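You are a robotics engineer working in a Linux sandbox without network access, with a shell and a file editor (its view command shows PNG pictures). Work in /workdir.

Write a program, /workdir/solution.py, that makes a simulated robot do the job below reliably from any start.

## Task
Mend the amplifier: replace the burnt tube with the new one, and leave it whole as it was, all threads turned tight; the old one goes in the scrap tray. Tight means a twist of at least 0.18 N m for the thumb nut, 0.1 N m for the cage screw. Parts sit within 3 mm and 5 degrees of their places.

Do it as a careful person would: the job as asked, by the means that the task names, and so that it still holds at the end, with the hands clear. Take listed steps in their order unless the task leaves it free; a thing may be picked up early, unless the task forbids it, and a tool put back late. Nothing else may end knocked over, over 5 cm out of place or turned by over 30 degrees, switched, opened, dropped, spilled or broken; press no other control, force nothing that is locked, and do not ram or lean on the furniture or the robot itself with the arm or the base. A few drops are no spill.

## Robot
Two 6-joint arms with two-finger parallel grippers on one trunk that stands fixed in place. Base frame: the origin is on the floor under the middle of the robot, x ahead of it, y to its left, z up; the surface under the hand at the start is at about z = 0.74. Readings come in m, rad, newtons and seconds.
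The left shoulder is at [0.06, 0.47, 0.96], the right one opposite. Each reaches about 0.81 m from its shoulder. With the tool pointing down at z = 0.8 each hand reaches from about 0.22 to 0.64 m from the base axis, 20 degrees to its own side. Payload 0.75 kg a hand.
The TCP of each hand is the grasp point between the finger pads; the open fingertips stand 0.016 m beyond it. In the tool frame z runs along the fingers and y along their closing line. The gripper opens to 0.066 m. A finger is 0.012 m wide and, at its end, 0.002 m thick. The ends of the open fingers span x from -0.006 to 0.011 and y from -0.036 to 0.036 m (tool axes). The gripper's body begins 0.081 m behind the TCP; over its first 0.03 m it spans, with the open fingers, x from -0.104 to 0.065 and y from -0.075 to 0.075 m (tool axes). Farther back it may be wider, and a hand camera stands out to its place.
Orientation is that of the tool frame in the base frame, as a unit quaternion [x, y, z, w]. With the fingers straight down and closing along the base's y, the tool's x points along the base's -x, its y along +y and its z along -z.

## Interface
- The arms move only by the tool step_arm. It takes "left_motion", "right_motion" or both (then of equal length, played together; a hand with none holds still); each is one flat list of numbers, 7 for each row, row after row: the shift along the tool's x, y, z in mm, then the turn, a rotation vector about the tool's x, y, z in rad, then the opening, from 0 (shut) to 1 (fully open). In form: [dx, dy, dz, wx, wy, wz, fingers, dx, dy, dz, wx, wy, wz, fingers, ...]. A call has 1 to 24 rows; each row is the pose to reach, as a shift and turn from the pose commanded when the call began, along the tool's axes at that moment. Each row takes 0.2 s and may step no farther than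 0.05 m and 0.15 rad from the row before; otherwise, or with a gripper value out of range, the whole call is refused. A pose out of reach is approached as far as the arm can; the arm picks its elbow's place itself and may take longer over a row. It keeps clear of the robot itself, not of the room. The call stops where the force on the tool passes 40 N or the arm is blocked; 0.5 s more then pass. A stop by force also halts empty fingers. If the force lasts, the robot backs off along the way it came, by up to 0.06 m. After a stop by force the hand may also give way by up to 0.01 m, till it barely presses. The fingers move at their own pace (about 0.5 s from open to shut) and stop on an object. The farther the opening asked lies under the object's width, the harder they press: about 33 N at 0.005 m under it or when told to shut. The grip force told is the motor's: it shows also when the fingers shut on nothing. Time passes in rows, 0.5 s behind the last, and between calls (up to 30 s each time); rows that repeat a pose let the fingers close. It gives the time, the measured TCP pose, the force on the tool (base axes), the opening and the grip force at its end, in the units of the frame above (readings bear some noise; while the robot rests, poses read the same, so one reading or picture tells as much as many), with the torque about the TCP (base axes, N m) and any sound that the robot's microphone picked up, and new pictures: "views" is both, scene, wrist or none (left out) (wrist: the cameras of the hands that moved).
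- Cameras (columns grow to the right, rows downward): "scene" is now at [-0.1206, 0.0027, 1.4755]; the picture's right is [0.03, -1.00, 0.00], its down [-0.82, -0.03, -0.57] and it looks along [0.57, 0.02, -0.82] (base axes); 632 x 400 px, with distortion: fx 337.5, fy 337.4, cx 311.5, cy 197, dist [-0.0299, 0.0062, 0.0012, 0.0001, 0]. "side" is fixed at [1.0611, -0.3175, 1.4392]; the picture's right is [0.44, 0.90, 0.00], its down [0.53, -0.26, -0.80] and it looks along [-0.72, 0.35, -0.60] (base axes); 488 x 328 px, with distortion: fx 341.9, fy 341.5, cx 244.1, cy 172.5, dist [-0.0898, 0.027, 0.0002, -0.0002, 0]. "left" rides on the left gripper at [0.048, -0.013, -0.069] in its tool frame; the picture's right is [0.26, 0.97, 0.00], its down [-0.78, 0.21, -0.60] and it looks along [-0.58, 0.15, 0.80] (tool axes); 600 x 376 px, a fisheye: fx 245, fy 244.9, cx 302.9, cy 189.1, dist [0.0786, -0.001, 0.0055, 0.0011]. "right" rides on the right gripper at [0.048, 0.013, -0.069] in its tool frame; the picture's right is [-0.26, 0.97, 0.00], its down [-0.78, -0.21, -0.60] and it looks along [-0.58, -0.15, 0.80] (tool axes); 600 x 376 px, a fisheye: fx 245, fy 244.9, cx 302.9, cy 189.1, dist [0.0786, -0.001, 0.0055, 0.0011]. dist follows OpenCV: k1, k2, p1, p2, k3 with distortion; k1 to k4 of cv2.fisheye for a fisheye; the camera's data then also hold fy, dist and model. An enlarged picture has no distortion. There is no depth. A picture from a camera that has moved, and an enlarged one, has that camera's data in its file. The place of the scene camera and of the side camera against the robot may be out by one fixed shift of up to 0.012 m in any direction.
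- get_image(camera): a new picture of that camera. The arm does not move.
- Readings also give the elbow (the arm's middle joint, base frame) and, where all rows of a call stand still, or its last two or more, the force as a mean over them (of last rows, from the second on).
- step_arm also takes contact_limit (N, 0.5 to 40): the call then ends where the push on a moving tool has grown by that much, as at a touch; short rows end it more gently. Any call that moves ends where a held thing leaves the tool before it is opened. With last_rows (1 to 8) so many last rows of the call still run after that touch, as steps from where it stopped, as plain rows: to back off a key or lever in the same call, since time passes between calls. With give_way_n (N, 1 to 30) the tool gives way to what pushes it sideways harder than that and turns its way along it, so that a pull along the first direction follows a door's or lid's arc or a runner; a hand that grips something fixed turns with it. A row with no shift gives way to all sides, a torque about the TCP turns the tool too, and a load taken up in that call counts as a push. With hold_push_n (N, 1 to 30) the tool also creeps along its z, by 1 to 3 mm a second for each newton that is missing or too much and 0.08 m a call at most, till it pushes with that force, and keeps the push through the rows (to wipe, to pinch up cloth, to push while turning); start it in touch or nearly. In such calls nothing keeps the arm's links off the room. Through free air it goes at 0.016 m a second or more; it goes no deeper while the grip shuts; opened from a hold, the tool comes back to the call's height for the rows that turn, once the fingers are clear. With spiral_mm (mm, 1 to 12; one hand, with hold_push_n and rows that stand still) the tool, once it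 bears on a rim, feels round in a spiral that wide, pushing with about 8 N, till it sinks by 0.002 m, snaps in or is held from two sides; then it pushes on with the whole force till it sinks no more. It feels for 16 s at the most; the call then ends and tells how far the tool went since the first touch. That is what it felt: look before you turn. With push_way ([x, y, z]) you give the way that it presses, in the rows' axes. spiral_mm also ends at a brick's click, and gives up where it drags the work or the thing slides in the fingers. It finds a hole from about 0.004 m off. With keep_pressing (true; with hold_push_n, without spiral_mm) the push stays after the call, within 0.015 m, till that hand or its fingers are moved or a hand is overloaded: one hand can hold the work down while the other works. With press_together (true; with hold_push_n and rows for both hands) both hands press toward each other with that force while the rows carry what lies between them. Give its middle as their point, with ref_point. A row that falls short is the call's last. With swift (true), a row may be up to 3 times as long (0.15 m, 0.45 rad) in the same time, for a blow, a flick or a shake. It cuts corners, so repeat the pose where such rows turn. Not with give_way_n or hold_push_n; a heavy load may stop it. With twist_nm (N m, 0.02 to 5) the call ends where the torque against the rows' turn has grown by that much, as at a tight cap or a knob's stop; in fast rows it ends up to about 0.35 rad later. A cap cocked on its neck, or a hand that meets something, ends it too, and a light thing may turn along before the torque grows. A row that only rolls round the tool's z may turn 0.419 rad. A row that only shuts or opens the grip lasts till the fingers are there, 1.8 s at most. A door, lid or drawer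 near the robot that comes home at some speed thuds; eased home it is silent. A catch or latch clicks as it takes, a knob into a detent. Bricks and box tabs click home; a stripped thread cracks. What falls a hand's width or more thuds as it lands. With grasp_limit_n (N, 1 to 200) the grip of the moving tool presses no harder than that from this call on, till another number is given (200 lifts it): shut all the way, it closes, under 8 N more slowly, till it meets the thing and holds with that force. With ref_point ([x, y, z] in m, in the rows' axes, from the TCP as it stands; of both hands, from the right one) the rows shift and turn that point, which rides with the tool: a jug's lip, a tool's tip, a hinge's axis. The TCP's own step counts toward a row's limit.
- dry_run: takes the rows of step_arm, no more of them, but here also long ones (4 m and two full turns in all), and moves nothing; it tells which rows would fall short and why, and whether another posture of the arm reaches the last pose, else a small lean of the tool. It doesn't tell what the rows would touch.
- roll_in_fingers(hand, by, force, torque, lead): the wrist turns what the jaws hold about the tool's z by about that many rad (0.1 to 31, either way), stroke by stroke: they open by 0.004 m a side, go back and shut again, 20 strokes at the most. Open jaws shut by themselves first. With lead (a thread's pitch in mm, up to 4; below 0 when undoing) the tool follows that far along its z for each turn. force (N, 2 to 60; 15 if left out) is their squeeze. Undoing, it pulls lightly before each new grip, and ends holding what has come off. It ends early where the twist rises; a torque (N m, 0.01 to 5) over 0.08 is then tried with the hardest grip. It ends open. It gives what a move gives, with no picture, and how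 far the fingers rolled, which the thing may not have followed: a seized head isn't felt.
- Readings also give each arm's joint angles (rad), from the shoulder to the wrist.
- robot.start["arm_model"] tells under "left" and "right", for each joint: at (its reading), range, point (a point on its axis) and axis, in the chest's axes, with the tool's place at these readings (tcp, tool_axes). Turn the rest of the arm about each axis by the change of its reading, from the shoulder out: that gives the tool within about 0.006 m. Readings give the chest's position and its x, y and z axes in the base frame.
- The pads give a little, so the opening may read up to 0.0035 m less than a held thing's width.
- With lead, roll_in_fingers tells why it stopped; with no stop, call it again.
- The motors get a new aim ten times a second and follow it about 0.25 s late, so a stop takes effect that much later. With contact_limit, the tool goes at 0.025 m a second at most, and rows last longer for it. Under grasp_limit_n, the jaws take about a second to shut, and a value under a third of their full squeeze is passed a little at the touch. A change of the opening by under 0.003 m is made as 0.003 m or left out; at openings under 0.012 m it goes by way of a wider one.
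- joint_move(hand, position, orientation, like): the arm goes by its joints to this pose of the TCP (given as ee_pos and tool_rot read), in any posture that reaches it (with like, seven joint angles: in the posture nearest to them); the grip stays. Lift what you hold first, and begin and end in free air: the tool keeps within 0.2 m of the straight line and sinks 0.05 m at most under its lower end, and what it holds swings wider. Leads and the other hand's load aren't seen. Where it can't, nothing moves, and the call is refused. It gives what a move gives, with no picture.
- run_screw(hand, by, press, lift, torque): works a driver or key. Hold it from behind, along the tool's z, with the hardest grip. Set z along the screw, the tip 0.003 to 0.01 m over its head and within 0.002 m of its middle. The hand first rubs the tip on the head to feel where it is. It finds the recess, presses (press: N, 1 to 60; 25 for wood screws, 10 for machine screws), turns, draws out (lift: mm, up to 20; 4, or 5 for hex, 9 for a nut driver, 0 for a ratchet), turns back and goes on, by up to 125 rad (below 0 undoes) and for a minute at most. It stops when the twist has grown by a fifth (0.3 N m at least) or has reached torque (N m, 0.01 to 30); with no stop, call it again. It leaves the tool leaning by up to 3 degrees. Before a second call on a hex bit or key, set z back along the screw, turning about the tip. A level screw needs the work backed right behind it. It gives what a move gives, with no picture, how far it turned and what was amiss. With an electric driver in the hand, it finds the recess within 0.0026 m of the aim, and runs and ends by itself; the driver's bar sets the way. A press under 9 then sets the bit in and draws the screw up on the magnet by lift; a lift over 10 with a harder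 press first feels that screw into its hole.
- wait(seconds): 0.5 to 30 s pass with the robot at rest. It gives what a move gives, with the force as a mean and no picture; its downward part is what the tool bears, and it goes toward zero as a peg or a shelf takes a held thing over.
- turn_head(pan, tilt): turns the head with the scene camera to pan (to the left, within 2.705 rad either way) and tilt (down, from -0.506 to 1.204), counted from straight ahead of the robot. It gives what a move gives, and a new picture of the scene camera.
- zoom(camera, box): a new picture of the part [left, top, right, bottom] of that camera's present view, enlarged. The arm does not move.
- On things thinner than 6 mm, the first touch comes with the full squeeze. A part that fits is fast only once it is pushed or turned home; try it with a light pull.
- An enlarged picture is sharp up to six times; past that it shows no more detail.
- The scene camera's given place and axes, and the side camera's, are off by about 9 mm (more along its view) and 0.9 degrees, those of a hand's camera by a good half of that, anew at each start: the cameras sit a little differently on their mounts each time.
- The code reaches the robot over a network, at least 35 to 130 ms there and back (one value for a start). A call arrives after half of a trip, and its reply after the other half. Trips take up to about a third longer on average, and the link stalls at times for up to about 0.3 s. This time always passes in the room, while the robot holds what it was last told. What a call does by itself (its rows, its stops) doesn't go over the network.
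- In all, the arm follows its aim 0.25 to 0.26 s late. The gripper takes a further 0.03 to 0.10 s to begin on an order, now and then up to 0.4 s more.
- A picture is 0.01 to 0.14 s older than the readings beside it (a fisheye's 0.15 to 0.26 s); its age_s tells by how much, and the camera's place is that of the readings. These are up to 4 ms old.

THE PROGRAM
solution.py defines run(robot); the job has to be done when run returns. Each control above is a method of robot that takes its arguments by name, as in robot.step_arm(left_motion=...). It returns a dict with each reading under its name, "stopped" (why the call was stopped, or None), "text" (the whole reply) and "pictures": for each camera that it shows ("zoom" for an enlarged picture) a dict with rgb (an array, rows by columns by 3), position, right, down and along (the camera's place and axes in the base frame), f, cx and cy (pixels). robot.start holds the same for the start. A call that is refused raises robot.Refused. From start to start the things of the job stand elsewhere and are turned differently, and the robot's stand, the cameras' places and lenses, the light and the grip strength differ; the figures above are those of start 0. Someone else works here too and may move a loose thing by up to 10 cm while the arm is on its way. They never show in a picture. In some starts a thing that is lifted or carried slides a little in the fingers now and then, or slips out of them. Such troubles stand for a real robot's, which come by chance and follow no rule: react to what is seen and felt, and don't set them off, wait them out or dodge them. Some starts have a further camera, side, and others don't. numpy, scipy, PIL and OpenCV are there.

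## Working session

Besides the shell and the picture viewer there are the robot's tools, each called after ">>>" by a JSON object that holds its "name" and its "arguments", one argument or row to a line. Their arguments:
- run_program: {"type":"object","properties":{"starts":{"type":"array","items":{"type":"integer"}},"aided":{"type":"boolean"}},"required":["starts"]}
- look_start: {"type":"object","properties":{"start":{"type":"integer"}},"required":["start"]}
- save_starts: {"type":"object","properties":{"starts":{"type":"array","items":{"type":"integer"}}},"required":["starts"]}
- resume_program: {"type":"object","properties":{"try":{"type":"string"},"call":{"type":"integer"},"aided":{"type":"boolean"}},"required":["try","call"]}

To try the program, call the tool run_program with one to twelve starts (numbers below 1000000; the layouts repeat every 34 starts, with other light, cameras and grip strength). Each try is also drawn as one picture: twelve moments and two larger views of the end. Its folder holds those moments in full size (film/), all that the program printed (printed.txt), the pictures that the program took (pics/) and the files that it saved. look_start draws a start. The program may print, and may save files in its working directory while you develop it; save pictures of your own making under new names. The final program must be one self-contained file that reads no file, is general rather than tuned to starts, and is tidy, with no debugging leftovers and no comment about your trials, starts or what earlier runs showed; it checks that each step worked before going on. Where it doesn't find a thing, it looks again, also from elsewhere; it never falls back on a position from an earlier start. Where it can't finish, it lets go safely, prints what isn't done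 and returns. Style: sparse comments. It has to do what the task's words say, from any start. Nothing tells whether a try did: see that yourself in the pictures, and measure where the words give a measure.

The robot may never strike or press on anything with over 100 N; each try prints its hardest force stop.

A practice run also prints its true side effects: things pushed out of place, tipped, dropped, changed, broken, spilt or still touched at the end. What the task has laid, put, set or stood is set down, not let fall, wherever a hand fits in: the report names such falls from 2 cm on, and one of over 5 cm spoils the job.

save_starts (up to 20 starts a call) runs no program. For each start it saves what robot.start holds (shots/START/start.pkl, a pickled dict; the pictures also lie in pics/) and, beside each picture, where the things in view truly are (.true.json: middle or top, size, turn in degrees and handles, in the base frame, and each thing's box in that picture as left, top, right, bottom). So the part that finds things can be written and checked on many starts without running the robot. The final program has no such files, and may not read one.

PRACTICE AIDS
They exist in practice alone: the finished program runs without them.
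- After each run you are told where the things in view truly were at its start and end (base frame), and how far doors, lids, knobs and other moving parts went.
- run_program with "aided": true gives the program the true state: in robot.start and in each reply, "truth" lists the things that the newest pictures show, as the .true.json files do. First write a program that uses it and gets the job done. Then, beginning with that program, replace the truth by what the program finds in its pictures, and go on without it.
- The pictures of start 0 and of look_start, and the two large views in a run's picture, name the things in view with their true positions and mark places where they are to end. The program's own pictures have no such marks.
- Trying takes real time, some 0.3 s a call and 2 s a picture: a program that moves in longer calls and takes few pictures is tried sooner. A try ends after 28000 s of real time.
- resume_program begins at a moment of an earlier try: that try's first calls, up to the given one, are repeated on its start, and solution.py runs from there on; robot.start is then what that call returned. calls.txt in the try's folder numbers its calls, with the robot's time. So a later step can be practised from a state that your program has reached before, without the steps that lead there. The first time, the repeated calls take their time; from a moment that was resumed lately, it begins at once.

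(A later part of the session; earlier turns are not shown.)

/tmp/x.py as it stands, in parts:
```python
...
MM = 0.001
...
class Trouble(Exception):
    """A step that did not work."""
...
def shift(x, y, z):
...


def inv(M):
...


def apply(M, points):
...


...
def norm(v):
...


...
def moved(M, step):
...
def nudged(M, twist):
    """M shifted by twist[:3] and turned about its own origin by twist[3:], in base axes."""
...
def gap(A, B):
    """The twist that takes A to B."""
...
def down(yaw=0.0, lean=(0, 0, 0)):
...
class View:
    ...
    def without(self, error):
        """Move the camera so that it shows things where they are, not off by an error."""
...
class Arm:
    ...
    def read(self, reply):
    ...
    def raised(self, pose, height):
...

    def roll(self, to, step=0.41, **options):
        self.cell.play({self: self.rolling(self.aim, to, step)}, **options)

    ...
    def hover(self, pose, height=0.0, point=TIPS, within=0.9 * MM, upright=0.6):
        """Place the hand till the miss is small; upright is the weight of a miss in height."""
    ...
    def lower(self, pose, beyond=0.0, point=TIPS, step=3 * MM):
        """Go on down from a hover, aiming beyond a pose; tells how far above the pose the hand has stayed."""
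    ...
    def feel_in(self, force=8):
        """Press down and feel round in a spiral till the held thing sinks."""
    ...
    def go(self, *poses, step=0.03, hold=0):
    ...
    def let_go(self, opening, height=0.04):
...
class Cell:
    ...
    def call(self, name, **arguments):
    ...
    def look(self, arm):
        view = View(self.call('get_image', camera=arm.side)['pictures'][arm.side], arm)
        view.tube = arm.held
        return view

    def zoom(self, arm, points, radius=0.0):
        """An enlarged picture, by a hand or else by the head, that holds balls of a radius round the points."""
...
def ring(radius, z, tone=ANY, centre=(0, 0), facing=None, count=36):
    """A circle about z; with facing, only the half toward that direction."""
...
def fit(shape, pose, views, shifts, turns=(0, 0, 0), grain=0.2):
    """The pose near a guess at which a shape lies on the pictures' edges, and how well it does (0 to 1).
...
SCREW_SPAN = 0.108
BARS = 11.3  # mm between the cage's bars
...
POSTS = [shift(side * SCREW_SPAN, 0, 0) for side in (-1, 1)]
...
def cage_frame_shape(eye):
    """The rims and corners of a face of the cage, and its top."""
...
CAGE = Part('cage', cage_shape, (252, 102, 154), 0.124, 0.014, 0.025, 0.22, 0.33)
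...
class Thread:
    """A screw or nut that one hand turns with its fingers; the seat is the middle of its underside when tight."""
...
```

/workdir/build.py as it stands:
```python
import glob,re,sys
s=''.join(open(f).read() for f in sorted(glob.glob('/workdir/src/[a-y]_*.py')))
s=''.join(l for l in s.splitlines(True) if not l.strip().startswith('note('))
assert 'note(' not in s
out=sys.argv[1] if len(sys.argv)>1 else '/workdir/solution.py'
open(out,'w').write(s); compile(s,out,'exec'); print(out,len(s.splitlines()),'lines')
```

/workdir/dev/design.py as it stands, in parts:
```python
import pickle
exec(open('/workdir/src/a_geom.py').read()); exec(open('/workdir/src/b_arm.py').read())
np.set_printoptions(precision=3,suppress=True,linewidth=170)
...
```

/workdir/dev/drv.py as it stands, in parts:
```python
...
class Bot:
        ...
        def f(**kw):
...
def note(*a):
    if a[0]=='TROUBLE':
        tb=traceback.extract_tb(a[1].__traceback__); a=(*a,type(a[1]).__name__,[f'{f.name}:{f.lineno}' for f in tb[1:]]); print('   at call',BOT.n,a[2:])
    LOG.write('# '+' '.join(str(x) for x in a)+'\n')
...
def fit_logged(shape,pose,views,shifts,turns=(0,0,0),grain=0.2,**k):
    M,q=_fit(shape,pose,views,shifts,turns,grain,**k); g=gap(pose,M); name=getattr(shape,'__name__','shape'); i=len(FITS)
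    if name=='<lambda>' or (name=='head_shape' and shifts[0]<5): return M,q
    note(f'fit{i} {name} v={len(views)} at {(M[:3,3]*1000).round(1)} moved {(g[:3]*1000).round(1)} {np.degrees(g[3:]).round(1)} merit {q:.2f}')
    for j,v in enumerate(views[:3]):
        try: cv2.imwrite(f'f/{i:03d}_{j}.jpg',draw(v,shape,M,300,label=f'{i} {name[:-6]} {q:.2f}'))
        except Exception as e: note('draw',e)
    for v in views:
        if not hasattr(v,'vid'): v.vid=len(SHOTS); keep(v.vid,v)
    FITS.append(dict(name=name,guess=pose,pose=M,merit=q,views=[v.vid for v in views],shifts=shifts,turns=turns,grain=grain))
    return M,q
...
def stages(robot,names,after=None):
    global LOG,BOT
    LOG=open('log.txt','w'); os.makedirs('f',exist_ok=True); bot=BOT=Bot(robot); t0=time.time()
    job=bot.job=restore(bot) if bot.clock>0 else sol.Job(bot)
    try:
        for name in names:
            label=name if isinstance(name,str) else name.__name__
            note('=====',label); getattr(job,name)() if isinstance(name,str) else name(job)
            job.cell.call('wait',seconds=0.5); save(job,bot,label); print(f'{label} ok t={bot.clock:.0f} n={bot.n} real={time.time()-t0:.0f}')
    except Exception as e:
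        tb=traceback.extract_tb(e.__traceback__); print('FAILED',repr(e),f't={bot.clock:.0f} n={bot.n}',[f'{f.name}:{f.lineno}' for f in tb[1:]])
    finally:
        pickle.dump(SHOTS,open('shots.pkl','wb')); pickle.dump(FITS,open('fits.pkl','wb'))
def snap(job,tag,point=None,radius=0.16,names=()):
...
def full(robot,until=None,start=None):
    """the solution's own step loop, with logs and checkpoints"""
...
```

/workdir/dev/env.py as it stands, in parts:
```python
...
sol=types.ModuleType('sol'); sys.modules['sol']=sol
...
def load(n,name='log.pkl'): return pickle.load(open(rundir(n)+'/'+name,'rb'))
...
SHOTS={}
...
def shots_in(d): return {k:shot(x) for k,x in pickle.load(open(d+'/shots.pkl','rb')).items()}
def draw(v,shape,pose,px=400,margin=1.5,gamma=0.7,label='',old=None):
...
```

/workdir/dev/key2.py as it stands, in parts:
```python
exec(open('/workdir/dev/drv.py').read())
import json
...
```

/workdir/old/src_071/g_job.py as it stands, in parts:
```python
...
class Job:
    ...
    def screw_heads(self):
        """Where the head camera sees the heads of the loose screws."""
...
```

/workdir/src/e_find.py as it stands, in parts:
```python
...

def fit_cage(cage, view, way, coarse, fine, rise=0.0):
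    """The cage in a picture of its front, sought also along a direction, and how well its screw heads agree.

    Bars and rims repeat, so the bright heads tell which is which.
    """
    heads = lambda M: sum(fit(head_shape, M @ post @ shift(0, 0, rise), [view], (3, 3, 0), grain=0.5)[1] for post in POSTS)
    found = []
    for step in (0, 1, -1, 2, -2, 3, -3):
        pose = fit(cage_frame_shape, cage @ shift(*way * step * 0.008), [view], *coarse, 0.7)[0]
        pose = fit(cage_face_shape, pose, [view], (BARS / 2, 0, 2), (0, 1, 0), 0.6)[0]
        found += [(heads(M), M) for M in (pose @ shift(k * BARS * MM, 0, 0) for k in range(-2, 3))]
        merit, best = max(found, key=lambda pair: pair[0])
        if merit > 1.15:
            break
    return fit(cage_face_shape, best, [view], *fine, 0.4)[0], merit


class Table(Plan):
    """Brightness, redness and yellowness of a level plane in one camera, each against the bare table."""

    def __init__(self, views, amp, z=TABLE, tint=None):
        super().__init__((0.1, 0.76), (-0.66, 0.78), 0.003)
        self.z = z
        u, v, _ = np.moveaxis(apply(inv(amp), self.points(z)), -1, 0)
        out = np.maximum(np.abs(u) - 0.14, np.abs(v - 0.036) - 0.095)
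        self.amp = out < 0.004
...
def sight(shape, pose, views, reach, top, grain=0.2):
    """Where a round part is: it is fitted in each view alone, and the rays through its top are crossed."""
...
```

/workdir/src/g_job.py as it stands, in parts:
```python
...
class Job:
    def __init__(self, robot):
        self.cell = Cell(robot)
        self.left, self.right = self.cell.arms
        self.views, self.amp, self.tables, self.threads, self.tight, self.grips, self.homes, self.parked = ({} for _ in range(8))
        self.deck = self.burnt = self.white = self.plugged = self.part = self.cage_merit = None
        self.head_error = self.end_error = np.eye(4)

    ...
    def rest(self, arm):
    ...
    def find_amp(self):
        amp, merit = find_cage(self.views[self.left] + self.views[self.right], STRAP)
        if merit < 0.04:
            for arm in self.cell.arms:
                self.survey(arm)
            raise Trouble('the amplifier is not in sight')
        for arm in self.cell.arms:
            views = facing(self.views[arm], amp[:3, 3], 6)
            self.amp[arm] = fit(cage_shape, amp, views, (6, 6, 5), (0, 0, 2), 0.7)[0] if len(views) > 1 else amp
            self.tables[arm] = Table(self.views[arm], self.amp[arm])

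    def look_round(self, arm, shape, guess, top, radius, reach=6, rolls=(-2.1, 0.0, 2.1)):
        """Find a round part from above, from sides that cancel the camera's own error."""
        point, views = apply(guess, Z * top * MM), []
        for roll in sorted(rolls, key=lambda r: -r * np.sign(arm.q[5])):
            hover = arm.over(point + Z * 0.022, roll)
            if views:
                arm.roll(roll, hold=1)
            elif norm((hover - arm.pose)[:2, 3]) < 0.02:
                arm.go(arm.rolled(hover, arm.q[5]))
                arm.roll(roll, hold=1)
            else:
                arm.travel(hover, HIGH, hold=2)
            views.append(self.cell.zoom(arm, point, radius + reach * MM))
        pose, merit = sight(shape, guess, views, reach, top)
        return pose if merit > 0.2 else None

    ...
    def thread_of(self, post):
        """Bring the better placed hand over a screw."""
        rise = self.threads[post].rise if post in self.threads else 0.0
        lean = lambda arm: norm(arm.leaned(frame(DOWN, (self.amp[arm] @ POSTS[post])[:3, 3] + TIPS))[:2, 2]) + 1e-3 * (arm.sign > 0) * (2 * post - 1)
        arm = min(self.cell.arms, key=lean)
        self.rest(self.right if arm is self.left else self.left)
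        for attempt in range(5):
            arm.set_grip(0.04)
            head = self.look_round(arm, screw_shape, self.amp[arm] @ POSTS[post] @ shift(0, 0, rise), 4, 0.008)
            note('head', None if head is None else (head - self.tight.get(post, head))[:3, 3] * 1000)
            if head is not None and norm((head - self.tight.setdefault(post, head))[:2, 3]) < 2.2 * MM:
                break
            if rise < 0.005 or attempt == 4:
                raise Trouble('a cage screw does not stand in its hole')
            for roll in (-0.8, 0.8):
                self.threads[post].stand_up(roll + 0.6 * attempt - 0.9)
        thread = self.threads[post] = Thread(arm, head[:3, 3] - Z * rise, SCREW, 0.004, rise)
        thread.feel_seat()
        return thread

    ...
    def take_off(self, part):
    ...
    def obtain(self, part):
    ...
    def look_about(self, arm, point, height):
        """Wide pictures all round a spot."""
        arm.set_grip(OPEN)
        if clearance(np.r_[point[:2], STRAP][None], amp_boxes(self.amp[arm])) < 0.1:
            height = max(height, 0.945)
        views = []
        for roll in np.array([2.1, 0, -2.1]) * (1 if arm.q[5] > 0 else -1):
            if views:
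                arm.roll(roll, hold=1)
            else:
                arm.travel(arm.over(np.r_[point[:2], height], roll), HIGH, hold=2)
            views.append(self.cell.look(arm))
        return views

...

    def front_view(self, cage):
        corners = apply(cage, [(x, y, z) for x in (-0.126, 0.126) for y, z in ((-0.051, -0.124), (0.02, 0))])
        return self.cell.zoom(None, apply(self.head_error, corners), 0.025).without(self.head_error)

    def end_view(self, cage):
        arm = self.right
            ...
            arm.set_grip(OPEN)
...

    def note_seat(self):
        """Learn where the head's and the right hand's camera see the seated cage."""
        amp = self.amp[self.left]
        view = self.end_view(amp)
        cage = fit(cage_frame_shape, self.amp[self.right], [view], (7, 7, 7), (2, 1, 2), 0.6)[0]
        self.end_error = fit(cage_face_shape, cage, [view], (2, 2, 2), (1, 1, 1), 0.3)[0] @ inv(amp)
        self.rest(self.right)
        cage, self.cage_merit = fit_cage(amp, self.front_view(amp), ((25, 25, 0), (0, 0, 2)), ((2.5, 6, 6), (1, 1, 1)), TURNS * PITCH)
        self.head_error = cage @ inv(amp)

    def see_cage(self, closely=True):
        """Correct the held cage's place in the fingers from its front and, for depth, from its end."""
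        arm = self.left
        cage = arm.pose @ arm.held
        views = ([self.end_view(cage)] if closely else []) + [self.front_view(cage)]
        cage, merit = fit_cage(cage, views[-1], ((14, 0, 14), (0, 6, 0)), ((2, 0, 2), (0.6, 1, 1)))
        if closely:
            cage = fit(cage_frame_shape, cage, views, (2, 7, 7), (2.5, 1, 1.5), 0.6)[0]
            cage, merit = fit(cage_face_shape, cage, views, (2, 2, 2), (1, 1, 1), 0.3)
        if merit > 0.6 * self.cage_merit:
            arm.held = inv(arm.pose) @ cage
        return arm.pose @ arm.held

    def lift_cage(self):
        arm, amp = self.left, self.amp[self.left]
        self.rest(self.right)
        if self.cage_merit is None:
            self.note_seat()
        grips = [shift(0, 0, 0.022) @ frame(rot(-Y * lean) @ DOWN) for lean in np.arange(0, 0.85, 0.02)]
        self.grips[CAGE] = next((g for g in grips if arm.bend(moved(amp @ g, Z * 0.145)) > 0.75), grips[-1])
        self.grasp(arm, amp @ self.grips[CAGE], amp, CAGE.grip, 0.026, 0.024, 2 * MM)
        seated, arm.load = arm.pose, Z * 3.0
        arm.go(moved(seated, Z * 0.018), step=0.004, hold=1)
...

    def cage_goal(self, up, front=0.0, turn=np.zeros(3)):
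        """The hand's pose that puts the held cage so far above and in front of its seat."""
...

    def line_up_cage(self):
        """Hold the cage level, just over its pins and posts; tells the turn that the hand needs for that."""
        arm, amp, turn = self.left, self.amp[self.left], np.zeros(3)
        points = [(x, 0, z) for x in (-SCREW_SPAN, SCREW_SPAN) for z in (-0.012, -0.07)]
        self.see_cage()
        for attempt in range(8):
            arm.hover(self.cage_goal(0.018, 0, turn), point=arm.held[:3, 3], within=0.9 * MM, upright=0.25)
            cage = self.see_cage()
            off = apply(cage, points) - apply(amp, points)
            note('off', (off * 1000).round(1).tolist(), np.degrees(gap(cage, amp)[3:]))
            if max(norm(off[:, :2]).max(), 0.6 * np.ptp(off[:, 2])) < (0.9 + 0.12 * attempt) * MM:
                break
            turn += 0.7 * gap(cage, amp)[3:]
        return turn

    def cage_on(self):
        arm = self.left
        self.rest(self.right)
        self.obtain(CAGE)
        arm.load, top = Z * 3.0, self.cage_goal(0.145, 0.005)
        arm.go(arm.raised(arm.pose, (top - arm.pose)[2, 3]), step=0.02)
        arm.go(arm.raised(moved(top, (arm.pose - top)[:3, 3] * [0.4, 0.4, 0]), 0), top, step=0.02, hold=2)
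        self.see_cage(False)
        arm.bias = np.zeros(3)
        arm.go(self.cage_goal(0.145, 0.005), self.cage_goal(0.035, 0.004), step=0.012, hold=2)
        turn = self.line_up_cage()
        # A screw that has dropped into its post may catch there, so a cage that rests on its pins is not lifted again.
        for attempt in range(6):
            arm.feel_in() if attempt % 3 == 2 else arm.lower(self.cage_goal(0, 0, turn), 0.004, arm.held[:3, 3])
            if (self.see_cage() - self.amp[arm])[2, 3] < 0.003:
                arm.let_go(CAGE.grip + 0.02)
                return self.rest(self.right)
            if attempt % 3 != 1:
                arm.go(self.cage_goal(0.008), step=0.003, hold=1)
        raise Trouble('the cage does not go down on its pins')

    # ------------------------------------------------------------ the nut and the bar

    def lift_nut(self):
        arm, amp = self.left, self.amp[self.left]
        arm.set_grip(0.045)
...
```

```bash
cd /workdir; python - <<'E'
p='src/g_job.py'; s=open(p).read()
def sub(a,b,c=1):
    global s
    assert s.count(a)==c,(s.count(a),a); s=s.replace(a,b)
def cut(a,b):
    global s
    i=s.index(a); j=s.index(b,i); old=s[i:j]; s=s[:i]+s[j:]; return i
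sub("self.part = self.cage_merit = None","self.part = self.holes = self.heads = None")
sub('''            self.tables[arm] = Table(self.views[arm], self.amp[arm])
''','''            self.tables[arm] = Table(self.views[arm], self.amp[arm])
        self.note_seat()
''')
sub("def look_round(self, arm, shape, guess, top, radius, reach=6, rolls=(-2.1, 0.0, 2.1)):","def look_round(self, arm, shape, guess, top, radius):")
sub("sorted(rolls, key=lambda r: -r * np.sign(arm.q[5])):","arm.three_rolls():")
sub("for roll in np.array([2.1, 0, -2.1]) * (1 if arm.q[5] > 0 else -1):","for roll in arm.three_rolls():",2)
sub("radius + reach * MM))\n        pose, merit = sight(shape, guess, views, reach, top)\n        return pose if merit > 0.2 else None",
    "radius + 6 * MM))\n        pose, merit = sight(shape, guess, views, 6, top)\n        return pose if merit > (0.36 if shape is screw_shape else 0.2) else None")
sub("< 2.2 * MM:\n                break\n            if rise","< 1.6 * MM:\n                break\n            if rise")
i=cut("    def front_view(self, cage):","    def end_view(")
s=s[:i]+'''    def front_view(self, cage):
        corners = apply(self.head_error @ cage, [(x, y, z) for x in (-0.126, 0.126) for y, z in ((-0.051, -0.124), (-0.051, 0), (0.03, 0))])
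        return self.cell.zoom(None, corners, 0.04 if self.holes is None else 0.025).without(self.head_error)

'''+s[i:]
i=cut("    def note_seat(self):","    def lift_cage(self):")
s=s[:i]+'''    def note_seat(self):
        """Learn where the head's and the right hand's camera see the seated cage and its screws."""
        amp = self.amp[self.left]
        self.rest(self.left)
        view = self.end_view(amp)
        cage = fit(cage_frame_shape, self.amp[self.right], [view], (7, 7, 7), (2, 1, 2), 0.6)[0]
        self.end_error = fit(cage_face_shape, cage, [view], (2, 2, 2), (1, 1, 1), 0.3)[0] @ inv(amp)
        self.rest(self.right)
        for _ in range(2):
            view = self.front_view(amp)
            cage, merit = fit_cage(amp, view, Y, ((20, 6, 0), (0, 0, 2)), ((2.5, 6, 6), (1, 1, 1)))
            note('seat', merit, gap(amp, cage) * 1000)
            if merit < 1.0:
                raise Trouble('the head camera does not make out the cage')
            self.head_error, self.holes = self.head_error @ cage @ inv(amp), apply(amp @ inv(cage), screw_heads(cage, view)[0])

    def see_cage(self, closely=True):
        """Correct the held cage's place in the fingers from its front and, for depth, from its end."""
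        arm = self.left
        cage = arm.pose @ arm.held
        views = ([self.end_view(cage)] if closely else []) + [self.front_view(cage)]
        cage, merit = fit_cage(cage, views[-1], Z, ((14, 0, 6), (0, 6, 0)), ((2, 0, 2), (0.6, 1, 1)))
        if closely:
            cage = fit(cage_frame_shape, cage, views, (2, 7, 7), (2.5, 1, 1.5), 0.6)[0]
            cage = fit(cage_face_shape, cage, views, (2, 2, 2), (1, 1, 1), 0.3)[0]
        if merit > 0.95:
            arm.held = inv(arm.pose) @ cage
        self.heads, merits = screw_heads(arm.pose @ arm.held, views[-1])
        note('heads', round(merit, 2), np.round(merits, 2), ((self.heads - self.holes) @ self.amp[arm][:3, :3] * 1000).round(1).tolist(), np.degrees(gap(cage, self.amp[arm])[3:]).round(1))
        return arm.pose @ arm.held

'''+s[i:]
sub('''        if self.cage_merit is None:
            self.note_seat()
''','')
i=cut("    def cage_goal(","    # ------------------------------------------------------------ the nut and the bar")
s=s[:i]+'''    def line_up_cage(self):
        """Lower the cage in steps till its screws have entered their posts; tells the hand's pose at the seat."""
        arm, amp = self.left, self.amp[self.left]
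        self.see_cage()
        goal = amp @ inv(arm.held)
        for attempt in range(12):
            arm.hover(moved(goal, Z * 0.022), point=arm.held[:3, 3], within=1.0 * MM, upright=0.25)
            for up, within in ((0.017, 2.0), (0.0125, 1.0), (0.008, 1.7)):
                arm.lower(moved(goal, Z * up), point=arm.held[:3, 3])
                cage = self.see_cage()
                off, tilt = self.holes - self.heads, gap(cage, amp)[3:5]
                # Any lower, a screw may catch in its thread and hold the cage down.
                if off[:, 2].max() > -0.0065:
                    return goal
                if max(norm(off[:, :2]).max(), 0.11 * norm(tilt)) > (within + 0.08 * attempt) * MM:
                    break
            else:
                break
            if off[:, 2].max() > -0.0095:
                arm.go(moved(arm.pose, Z * 0.01), step=0.004)
            if up > 0.01:
                yaw = (off[1] - off[0]) @ amp[:3, 1] / (2 * SCREW_SPAN)
                goal = nudged(goal @ arm.held, 0.7 * np.r_[off.mean(0) + Z * up, tilt, yaw]) @ inv(arm.held)
        return goal

    def cage_on(self):
        arm, amp = self.left, self.amp[self.left]
        self.rest(self.right)
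        self.obtain(CAGE)
        over = lambda up: amp @ shift(0, -0.0045, up) @ inv(arm.held)
        arm.load, top = Z * 3.0, over(0.145)
        arm.go(arm.raised(arm.pose, (top - arm.pose)[2, 3]), step=0.02)
        arm.go(arm.raised(moved(top, (arm.pose - top)[:3, 3] * [0.4, 0.4, 0]), 0), top, step=0.02, hold=2)
        self.see_cage(False)
        arm.bias = np.zeros(3)
        arm.go(over(0.145), over(0.035), step=0.012, hold=2)
        goal = self.line_up_cage()
        for attempt in range(6):
            if attempt % 3 == 2:
                arm.feel_in()
            else:
                arm.lower(goal, 0.004, arm.held[:3, 3])
            if (self.see_cage() - amp)[2, 3] < 0.003:
                arm.let_go(CAGE.grip + 0.02)
                return self.rest(self.right)
            if attempt % 3 != 1:
                arm.go(amp @ shift(0, 0, 0.008) @ inv(arm.held), step=0.003, hold=1)
                goal = amp @ inv(arm.held)
        raise Trouble('the cage does not go down on its pins')

'''+s[i:]
open(p,'w').write(s)
p='src/e_find.py'; s=open(p).read()
i=cut("def fit_cage(","class Table(")
s=s[:i]+'''def screw_heads(cage, view):
    """Where the heads that lie on the cage's strap are, and the merits of their fits."""
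    poses, merits = zip(*(fit(head_shape, cage @ post, [view], (3.5, 3.5, 0), grain=0.4) for post in POSTS))
    return np.array(poses)[:, :3, 3], merits


def fit_cage(cage, view, way, coarse, fine):
    """The cage in a picture of its front, sought also along a direction, and how well its screw heads agree.

    Bars and rims repeat, so the bright heads tell which is which.
    """
    found = []
    for step in (0, 1, -1, 2, -2, 3, -3):
        pose = fit(cage_frame_shape, cage @ shift(*way * step * 0.008), [view], *coarse, 0.7)[0]
        pose = fit(cage_face_shape, pose, [view], (BARS / 2, 0, 2), (0, 1, 0), 0.6)[0]
        found += [(sum(screw_heads(M, view)[1]), M) for M in (pose @ shift(k * BARS * MM, 0, 0) for k in range(-2, 3))]
        merit, best = max(found, key=lambda pair: pair[0] - 6 * norm((pair[1] - cage)[:3, 3]))
        if merit > 1.15:
            break
    return fit(cage_face_shape, best, [view], *fine, 0.4)[0], merit


'''+s[i:]
open(p,'w').write(s)
p='src/b_arm.py'; s=open(p).read()
sub('''    def roll(self, to,''','''    def three_rolls(self):
        """Rolls that show a thing from all sides, the nearest first."""
        return np.array([2.1, 0, -2.1]) * (1 if self.q[5] > 0 else -1)

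    def roll(self, to,''')
open(p,'w').write(s)
p='dev/drv.py'; s=open(p).read()
sub("if name=='<lambda>' or (name=='head_shape' and shifts[0]<5): return M,q","if name=='<lambda>' or (name=='head_shape' and shifts[0]<5): return M,q\n    quiet=name in ('cage_frame_shape','cage_face_shape')")
sub("    note(f'fit{i} {name}","    if not quiet: note(f'fit{i} {name}")
open(p,'w').write(s)
E
cat > solution.py <<'E'
exec(open('/workdir/dev/drv.py').read())
def tr(job,tag):
    amp=job.amp[job.left]; r=job.cell.call('get_image',camera='scene'); T=[t for t in r.get('truth') or [] if 'cage' in t['name']]
    print(tag,[t['tilt'] for t in T],end='; '); note('truth',[(t['centre'],t['tilt']) for t in T]); return T
_su=sol.Thread.stand_up
def su(self,roll):
    _su(self,roll); tr(BOT.job,'st')
sol.Thread.stand_up=su
def cycle(job):
    for k in range(4):
        note('===== cycle',k)
        if not job.attempt('off',lambda: job.take_off(CAGE)): return
        n=BOT.n
        if not job.attempt('on',job.cage_on): return
        T=tr(job,f'down ({BOT.n-n} calls)')
        for post in (0,1):
            s=[t for t in T if 'screw' in t['name'] and (apply(inv(job.amp[job.left]),t['centre'])[0]>0)==post]
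            if s and s[0]['tilt']>8:
                th=job.thread_of(post); th.arm.let_go(0.03,0.03)
def run(robot):
    full(robot,until='u1'); job=BOT.job
    try: cycle(job)
    except Exception as e: print('FAILED',repr(e),[f'{f.name}:{f.lineno}' for f in traceback.extract_tb(e.__traceback__)[1:]]); tr(job,'end')
    pickle.dump(SHOTS,open('shots.pkl','wb')); pickle.dump(FITS,open('fits.pkl','wb'))
E
python build.py /tmp/x.py; grep -n "rolls=\|reach=" src/*.py | head
```

```text
/tmp/x.py 2156 lines
```

>>> {"name": "run_program", "arguments": {
  "starts": [321,310,317,320,263],
  "aided": true
}}

```text
start 321: the program ran to its end; ended at 751 s after 489 calls; force stops 0; side effects: none; picture: runs/078_start321/film.png
truly, at the start (base frame, m): tube retainer bar middle [0.459, 0.134, 0.879], turned -90.0 degrees; tube cage middle [0.459, 0.11, 0.873], turned -90.0 degrees; rectifier tube middle [0.459, 0.044, 0.838], turned -90.0 degrees; tube middle [0.459, 0.098, 0.842], turned -90.0 degrees; tube middle [0.34, -0.2, 0.789], turned -90.0 degrees; thumb nut middle [0.459, 0.134, 0.893], turned -90.0 degrees; cage screw middle [0.459, 0.218, 0.916], turned -90.0 degrees; burnt tube middle [0.459, 0.17, 0.842], turned -90.0 degrees; scrap top [0.524, -0.257, 0.744], turned -147.0 degrees; tube power amplifier middle [0.495, 0.11, 0.829], turned -90.0 degrees; cross screwdriver middle [0.516, -0.078, 0.755], turned -6.0 degrees
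truly, at the end (base frame, m): tube retainer bar middle [0.459, 0.134, 0.879], turned -90.0 degrees; tube cage middle [0.459, 0.11, 0.873], turned -90.0 degrees; rectifier tube middle [0.459, 0.044, 0.838], turned -90.0 degrees; tube middle [0.459, 0.098, 0.842], turned -90.0 degrees; tube middle [0.34, -0.2, 0.789], turned -90.0 degrees; thumb nut middle [0.459, 0.134, 0.893], turned -90.0 degrees; cage screw middle [0.458, 0.219, 0.924], turned 54.0 degrees; cage screw middle [0.459, 0.002, 0.922], turned 19.0 degrees; burnt tube middle [0.459, 0.17, 0.842], turned -90.0 degrees; scrap top [0.524, -0.257, 0.744], turned -147.0 degrees; tube power amplifier middle [0.495, 0.11, 0.829], turned -90.0 degrees; cross screwdriver middle [0.516, -0.078, 0.755], turned -6.0 degrees; leaflet middle [0.753, 0.018, 0.873], turned -96.0 degrees; scrap tray middle [0.524, -0.257, 0.756], turned -147.0 degrees
['u1@181'] t=348 n=181 real=382 cpu=20
down (67 calls) [0, 0, 0]; down (68 calls) [0, 52, 0]; st [0, 58, 0]; st [0, 58, 0]; st [0, 62, 0]; st [0, 76, 0]; st [0, 76, 0]; st [0, 76, 0]; st [0, 76, 0]; st [0, 77, 0]; FAILED Trouble('a cage screw does not stand in its hole') ['cycle:19', 'thread_of:110']
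end [0, 77, 0];

start 310: the program ran to its end; ended at 692 s after 421 calls; force stops 0; side effects: none; picture: runs/078_start310/film.png
truly, at the start (base frame, m): tube retainer bar middle [0.336, 0.172, 0.879], turned -45.0 degrees; tube cage middle [0.353, 0.155, 0.873], turned -45.0 degrees; rectifier tube middle [0.4, 0.108, 0.838], turned -45.0 degrees; tube middle [0.361, 0.146, 0.842], turned -45.0 degrees; tube middle [0.339, 0.005, 0.755], turned 88.0 degrees; thumb nut middle [0.336, 0.172, 0.893], turned -45.0 degrees; cage screw middle [0.276, 0.231, 0.916], turned -45.0 degrees; cage screw middle [0.429, 0.078, 0.916], turned -45.0 degrees; burnt tube middle [0.31, 0.197, 0.842], turned -45.0 degrees; scrap top [0.609, -0.059, 0.744], turned -55.0 degrees; tube power amplifier middle [0.378, 0.18, 0.829], turned -45.0 degrees; leaflet middle [0.655, 0.282, 0.873], turned -35.0 degrees; cross screwdriver middle [0.525, 0.034, 0.755], turned 48.0 degrees; scrap tray middle [0.609, -0.059, 0.756], turned -55.0 degrees
truly, at the end (base frame, m): tube retainer bar middle [0.336, 0.172, 0.879], turned -45.0 degrees; tube cage middle [0.353, 0.155, 0.873], turned -45.0 degrees; rectifier tube middle [0.399, 0.108, 0.838], turned -45.0 degrees; tube middle [0.361, 0.146, 0.842], turned -45.0 degrees; tube middle [0.339, 0.005, 0.755], turned 88.0 degrees; thumb nut middle [0.336, 0.172, 0.893], turned -45.0 degrees; cage screw middle [0.276, 0.231, 0.922], turned 81.0 degrees; cage screw middle [0.429, 0.078, 0.922], turned 86.0 degrees; burnt tube middle [0.31, 0.197, 0.842], turned -45.0 degrees; scrap top [0.609, -0.059, 0.744], turned -55.0 degrees; tube power amplifier middle [0.378, 0.18, 0.829], turned -45.0 degrees; cross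 screwdriver middle [0.525, 0.034, 0.755], turned 48.0 degrees; leaflet middle [0.669, 0.304, 0.873], turned -44.0 degrees; scrap tray middle [0.609, -0.059, 0.756], turned -55.0 degrees
['u1@140'] t=276 n=140 real=309 cpu=18
down (63 calls) [0, 0, 0]; down (51 calls) [0, 0, 0]; down (52 calls) [0, 0, 0]; down (43 calls) [0, 0, 0];

start 317: the program ran to its end; ended at 1872 s after 1231 calls; force stops 0; side effects: none; picture: runs/078_start317/film.png
truly, at the start (base frame, m): tube retainer bar middle [0.409, -0.016, 0.879], turned -90.0 degrees; tube cage middle [0.409, -0.04, 0.873], turned -90.0 degrees; rectifier tube middle [0.409, -0.106, 0.838], turned -90.0 degrees; tube middle [0.409, -0.052, 0.842], turned -90.0 degrees; tube middle [0.284, -0.078, 0.755], turned 104.0 degrees; thumb nut middle [0.409, -0.016, 0.893], turned -90.0 degrees; cage screw middle [0.409, 0.068, 0.916], turned -90.0 degrees; cage screw middle [0.409, -0.148, 0.916], turned -90.0 degrees; burnt tube middle [0.409, 0.02, 0.842], turned -90.0 degrees; scrap top [0.414, -0.411, 0.744], turned -58.0 degrees; tube power amplifier middle [0.445, -0.04, 0.829], turned -90.0 degrees; cross screwdriver middle [0.46, -0.255, 0.755], turned 0.0 degrees; scrap tray middle [0.414, -0.411, 0.756], turned -58.0 degrees
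truly, at the end (base frame, m): tube retainer bar middle [0.409, -0.016, 0.879], turned -90.0 degrees; tube cage middle [0.409, -0.039, 0.873], turned -90.0 degrees; rectifier tube middle [0.409, -0.106, 0.838], turned -90.0 degrees; tube middle [0.409, -0.052, 0.842], turned -90.0 degrees; tube middle [0.284, -0.078, 0.755], turned 104.0 degrees; thumb nut middle [0.409, -0.016, 0.893], turned -90.0 degrees; cage screw middle [0.409, 0.068, 0.922], turned -134.0 degrees; cage screw middle [0.407, -0.148, 0.922], turned 59.0 degrees; burnt tube middle [0.409, 0.02, 0.842], turned -90.0 degrees; scrap top [0.414, -0.411, 0.744], turned -58.0 degrees; tube power amplifier middle [0.445, -0.04, 0.829], turned -90.0 degrees; cross screwdriver middle [0.46, -0.255, 0.755], turned 0.0 degrees; leaflet middle [0.704, -0.029, 0.873], turned -82.0 degrees; scrap tray middle [0.414, -0.411, 0.756], turned -58.0 degrees
['u1@168'] t=340 n=168 real=349 cpu=20
down (101 calls) [0, 0, 0]; off: the cage was held down
   at call 357 ('Trouble', ['<lambda>:12', 'take_off:214', 'lift:207', 'lift_cage:388'])
down (50 calls) [0, 0, 0]; st [0, 18, 62]; st [0, 0, 63]; st [0, 0, 58]; st [0, 0, 58]; st [0, 0, 53]; st [0, 0, 43]; st [0, 0, 0]; st [0, 0, 0]; off: the cage was held down
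   at call 630 ('Trouble', ['<lambda>:12', 'take_off:214', 'lift:207', 'lift_cage:388'])
on: something has slipped out of the left hand
   at call 669 ('Lost', ['cage_on:422', 'go:292', 'drive:281', 'play:366'])
down (121 calls) [0, 0, 0]; st [0, 0, 58]; st [0, 0, 58]; st [0, 0, 58]; st [0, 0, 54]; st [0, 0, 52]; st [0, 0, 47]; st [0, 0, 59]; st [0, 0, 58]; off: a cage screw does not stand in its hole
   at call 948 ('Trouble', ['<lambda>:12', 'take_off:214', 'lift:207', 'lift_cage:387', 'undo_screw:118', 'thread_of:110'])
down (122 calls) [0, 0, 58]; st [0, 0, 58]; st [0, 0, 57]; st [0, 0, 61]; st [0, 0, 61]; st [0, 0, 55]; st [0, 0, 63]; st [0, 0, 61]; st [0, 0, 15]; FAILED Trouble('a cage screw does not stand in its hole') ['cycle:19', 'thread_of:110']
end [0, 0, 15];

start 320: the program ran to its end; ended at 1044 s after 647 calls; force stops 0; side effects: pa cage on the floor; pa screw0 on the floor; pa screw1 on the floor; picture: runs/078_start320/film.png
truly, at the start (base frame, m): tube retainer bar middle [0.459, 0.084, 0.879], turned -90.0 degrees; tube cage middle [0.459, 0.06, 0.873], turned -90.0 degrees; rectifier tube middle [0.459, -0.006, 0.838], turned -90.0 degrees; tube middle [0.459, 0.048, 0.842], turned -90.0 degrees; tube middle [0.388, -0.091, 0.755], turned 53.0 degrees; thumb nut middle [0.459, 0.084, 0.893], turned -90.0 degrees; cage screw middle [0.459, 0.168, 0.916], turned -90.0 degrees; cage screw middle [0.459, -0.048, 0.916], turned -90.0 degrees; burnt tube middle [0.459, 0.12, 0.842], turned -90.0 degrees; scrap top [0.575, -0.272, 0.744], turned -108.0 degrees; tube power amplifier middle [0.495, 0.06, 0.829], turned -90.0 degrees; cross screwdriver middle [0.529, -0.148, 0.755], turned 0.0 degrees
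truly, at the end (base frame, m): tube retainer bar middle [0.459, 0.084, 0.879], turned -90.0 degrees; tube cage middle [0.317, 1.585, 0.051], turned -39.0 degrees; rectifier tube middle [0.459, -0.006, 0.838], turned -90.0 degrees; tube middle [0.459, 0.048, 0.842], turned -90.0 degrees; tube middle [0.388, -0.091, 0.756], turned 53.0 degrees; thumb nut middle [0.459, 0.084, 0.893], turned -90.0 degrees; cage screw middle [0.011, 1.973, 0.004], turned 120.0 degrees; cage screw middle [0.605, 0.476, 0.008], turned -66.0 degrees; burnt tube middle [0.459, 0.12, 0.842], turned -90.0 degrees; scrap top [0.575, -0.272, 0.744], turned -108.0 degrees; tube power amplifier middle [0.495, 0.06, 0.829], turned -90.0 degrees; leaflet middle [0.714, 0.128, 0.873], turned -93.0 degrees; cross screwdriver middle [0.529, -0.148, 0.755], turned 0.0 degrees; scrap tray middle [0.575, -0.272, 0.756], turned -108.0 degrees
['u1@157'] t=309 n=157 real=341 cpu=18
down (73 calls) [0, 0, 0]; off: the cage was held down
   at call 310 ('Trouble', ['<lambda>:12', 'take_off:214', 'lift:207', 'lift_cage:388'])
on: something has slipped out of the left hand
   at call 347 ('Lost', ['cage_on:423', 'go:292', 'drive:281', 'play:366'])
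on: the fingers did not get hold
   at call 422 ('Trouble', ['cage_on:419', 'obtain:220', 'lift:207', 'lift_cage:378', 'grasp:176'])
on: the fingers did not get hold
   at call 497 ('Trouble', ['cage_on:419', 'obtain:220', 'lift:207', 'lift_cage:378', 'grasp:176'])
on: the fingers did not get hold
   at call 572 ('Trouble', ['cage_on:419', 'obtain:220', 'lift:207', 'lift_cage:378', 'grasp:176'])
on: the fingers did not get hold
   at call 647 ('Trouble', ['cage_on:419', 'obtain:220', 'lift:207', 'lift_cage:378', 'grasp:176'])

start 263: the program ran to its end; ended at 148 s after 88 calls; force stops 5, the hardest at 46 N; side effects: pa cage is still touched; picture: runs/078_start263/film.png
truly, at the start (base frame, m): tube retainer bar middle [0.409, 0.134, 0.879], turned -90.0 degrees; tube cage middle [0.409, 0.11, 0.873], turned -90.0 degrees; rectifier tube middle [0.409, 0.044, 0.838], turned -90.0 degrees; tube middle [0.409, 0.098, 0.842], turned -90.0 degrees; tube middle [0.256, 0.062, 0.755], turned -5.0 degrees; thumb nut middle [0.409, 0.134, 0.893], turned -90.0 degrees; cage screw middle [0.409, 0.218, 0.916], turned -90.0 degrees; cage screw middle [0.409, 0.002, 0.916], turned -90.0 degrees; burnt tube middle [0.409, 0.17, 0.842], turned -90.0 degrees; scrap top [0.468, -0.228, 0.744], turned -128.0 degrees; tube power amplifier middle [0.445, 0.11, 0.829], turned -90.0 degrees; cross screwdriver middle [0.457, -0.099, 0.755], turned -5.0 degrees; scrap tray middle [0.468, -0.228, 0.756], turned -128.0 degrees
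truly, at the end (base frame, m): tube retainer bar middle [0.398, 0.147, 0.879], turned -96.0 degrees; tube cage middle [0.396, 0.123, 0.873], turned -96.0 degrees; rectifier tube middle [0.389, 0.057, 0.838], turned -96.0 degrees; tube middle [0.394, 0.111, 0.842], turned -96.0 degrees; tube middle [0.256, 0.062, 0.755], turned -5.0 degrees; thumb nut middle [0.398, 0.147, 0.893], turned -96.0 degrees; cage screw middle [0.407, 0.23, 0.916], turned -96.0 degrees; cage screw middle [0.384, 0.016, 0.916], turned -96.0 degrees; burnt tube middle [0.402, 0.183, 0.842], turned -96.0 degrees; scrap top [0.468, -0.228, 0.744], turned -128.0 degrees; tube power amplifier middle [0.432, 0.119, 0.829], turned -96.0 degrees; cross screwdriver middle [0.457, -0.099, 0.755], turned -5.0 degrees; leaflet middle [0.734, -0.01, 0.873], turned -93.0 degrees; scrap tray middle [0.468, -0.228, 0.756], turned -128.0 degrees; medium diffuser block middle [0.58, -0.535, 0.778], turned 95.0 degrees
find the amplifier: the head camera does not make out the cage
   at call 53 ('Trouble', ['find_amp:77', 'note_seat:355'])
find the amplifier: the head camera does not make out the cage
   at call 59 ('Trouble', ['find_amp:77', 'note_seat:355'])
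find the amplifier: the head camera does not make out the cage
   at call 65 ('Trouble', ['find_amp:77', 'note_seat:355'])
find the amplifier: the head camera does not make out the cage
   at call 71 ('Trouble', ['find_amp:77', 'note_seat:355'])
find the amplifier: the head camera does not make out the cage
   at call 77 ('Trouble', ['find_amp:77', 'note_seat:355'])
GAVE UP at amp
['cal@47'] t=131 n=77 real=134 cpu=28
off: stopped in row 6 (left hand): the force on the tool passed its limit at 40 N (the readings are from after the stop)
   at call 84 ('Trouble', ['<lambda>:12', 'take_off:214', 'lift:207', 'lift_cage:380', 'go:292', 'drive:289'])
off: stopped in row 4 (left hand): the force on the tool passed its limit at 44 N (the readings are from after the stop)
   at call 85 ('Trouble', ['back_off:875', 'go:292', 'drive:289'])
off: stopped in row 4 (left hand): the force on the tool passed its limit at 45 N (the readings are from after the stop)
   at call 86 ('Trouble', ['back_off:875', 'go:292', 'drive:289'])
off: stopped in row 4 (left hand): the force on the tool passed its limit at 45 N (the readings are from after the stop)
   at call 87 ('Trouble', ['back_off:875', 'go:292', 'drive:289'])
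off: stopped in row 4 (left hand): the force on the tool passed its limit at 46 N (the readings are from after the stop)
   at call 88 ('Trouble', ['back_off:875', 'go:292', 'drive:289'])
```

```bash
cd /workdir; grep "# seat" runs/078_*/log.txt | cut -c6-120; rm -f v/a.png; python - <<'E'
exec(open('/workdir/dev/env.py').read())
d='runs/078_start263'; F=pickle.load(open(d+'/fits.pkl','rb')); S=shots_in(d)
f=next(f for f in F if f['name']=='cage_frame_shape' and len(f['views'])==1 and f['shifts'][0]==20); v=S[f['views'][0]]
sh=lambda eye: np.vstack([cage_frame_shape(eye)]+[ring(5,3,LIGHT,(s*108,0),count=10) for s in (1,-1)])
g=f['guess']; print(g[:3,3])
M,q=fit_cage(g,v,Y,((20,6,0),(0,0,2)),((2.5,6,6),(1,1,1))); print((inv(g)@M)[:3,3]*1000,q)
cv2.imwrite('v/a.png',np.hstack([draw(v,sh,P,600,1.3)[80:520] for P in (g,M)]))
E
```

```text
078_start263/log.txt:# seat 0.7424710648938613 [-5.7205 -2.515  -4.1323 -4.1966  2.0809 -1.1857]
078_start263/log.txt:# seat 0.7327650239486636 [-5.2458 -2.4727 -4.6968 -3.9178  5.3959 -1.8707]
078_start263/log.txt:# seat 0.7213230513770849 [-5.443  -2.4511 -4.4245 -4.3074  3.5655 -1.0704]
078_start263/log.txt:# seat 0.7293047903161873 [-5.4022 -2.5333 -4.3942 -2.1166  2.8707 -1.0429]
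078_start263/log.txt:# seat 0.7373177771935772 [-5.2034 -2.4387 -4.6585 -3.7937  3.6619 -0.946 ]
078_start310/log.txt:# seat 1.613221626961119 [12.1378  7.07    5.5122  0.8971  8.4891 -8.5896]
078_start310/log.txt:# seat 1.6494772368848896 [-2.6977 -0.6736  3.3336 -0.6801  1.988   7.0655]
078_start317/log.txt:# seat 1.6241934760850163 [-10.4122  -2.8299  11.6116  -7.0187   9.0438   2.4277]
078_start317/log.txt:# seat 1.6395725078052945 [-1.9664  0.3045  2.2468 -0.5747 -1.6604  3.0322]
078_start320/log.txt:# seat 1.6296452565325632 [ 20.0413 -14.8582   4.5993   2.2732   6.6782 -20.5797]
078_start320/log.txt:# seat 1.620908917652236 [-0.8762 -0.3486  1.0225  4.4146 -0.5609  1.6607]
078_start321/log.txt:# seat 1.59868522312418 [ 4.2225 -3.5026  6.8777  0.6989 11.352   1.2469]
078_start321/log.txt:# seat 1.6029716730117798 [-0.5854 -0.1763  0.7495 -2.7667  4.5225 -3.033 ]
[0.4084 0.1071 0.9186]
[ 2.5311 -5.7134 -4.1323] 0.7424710648938613
```

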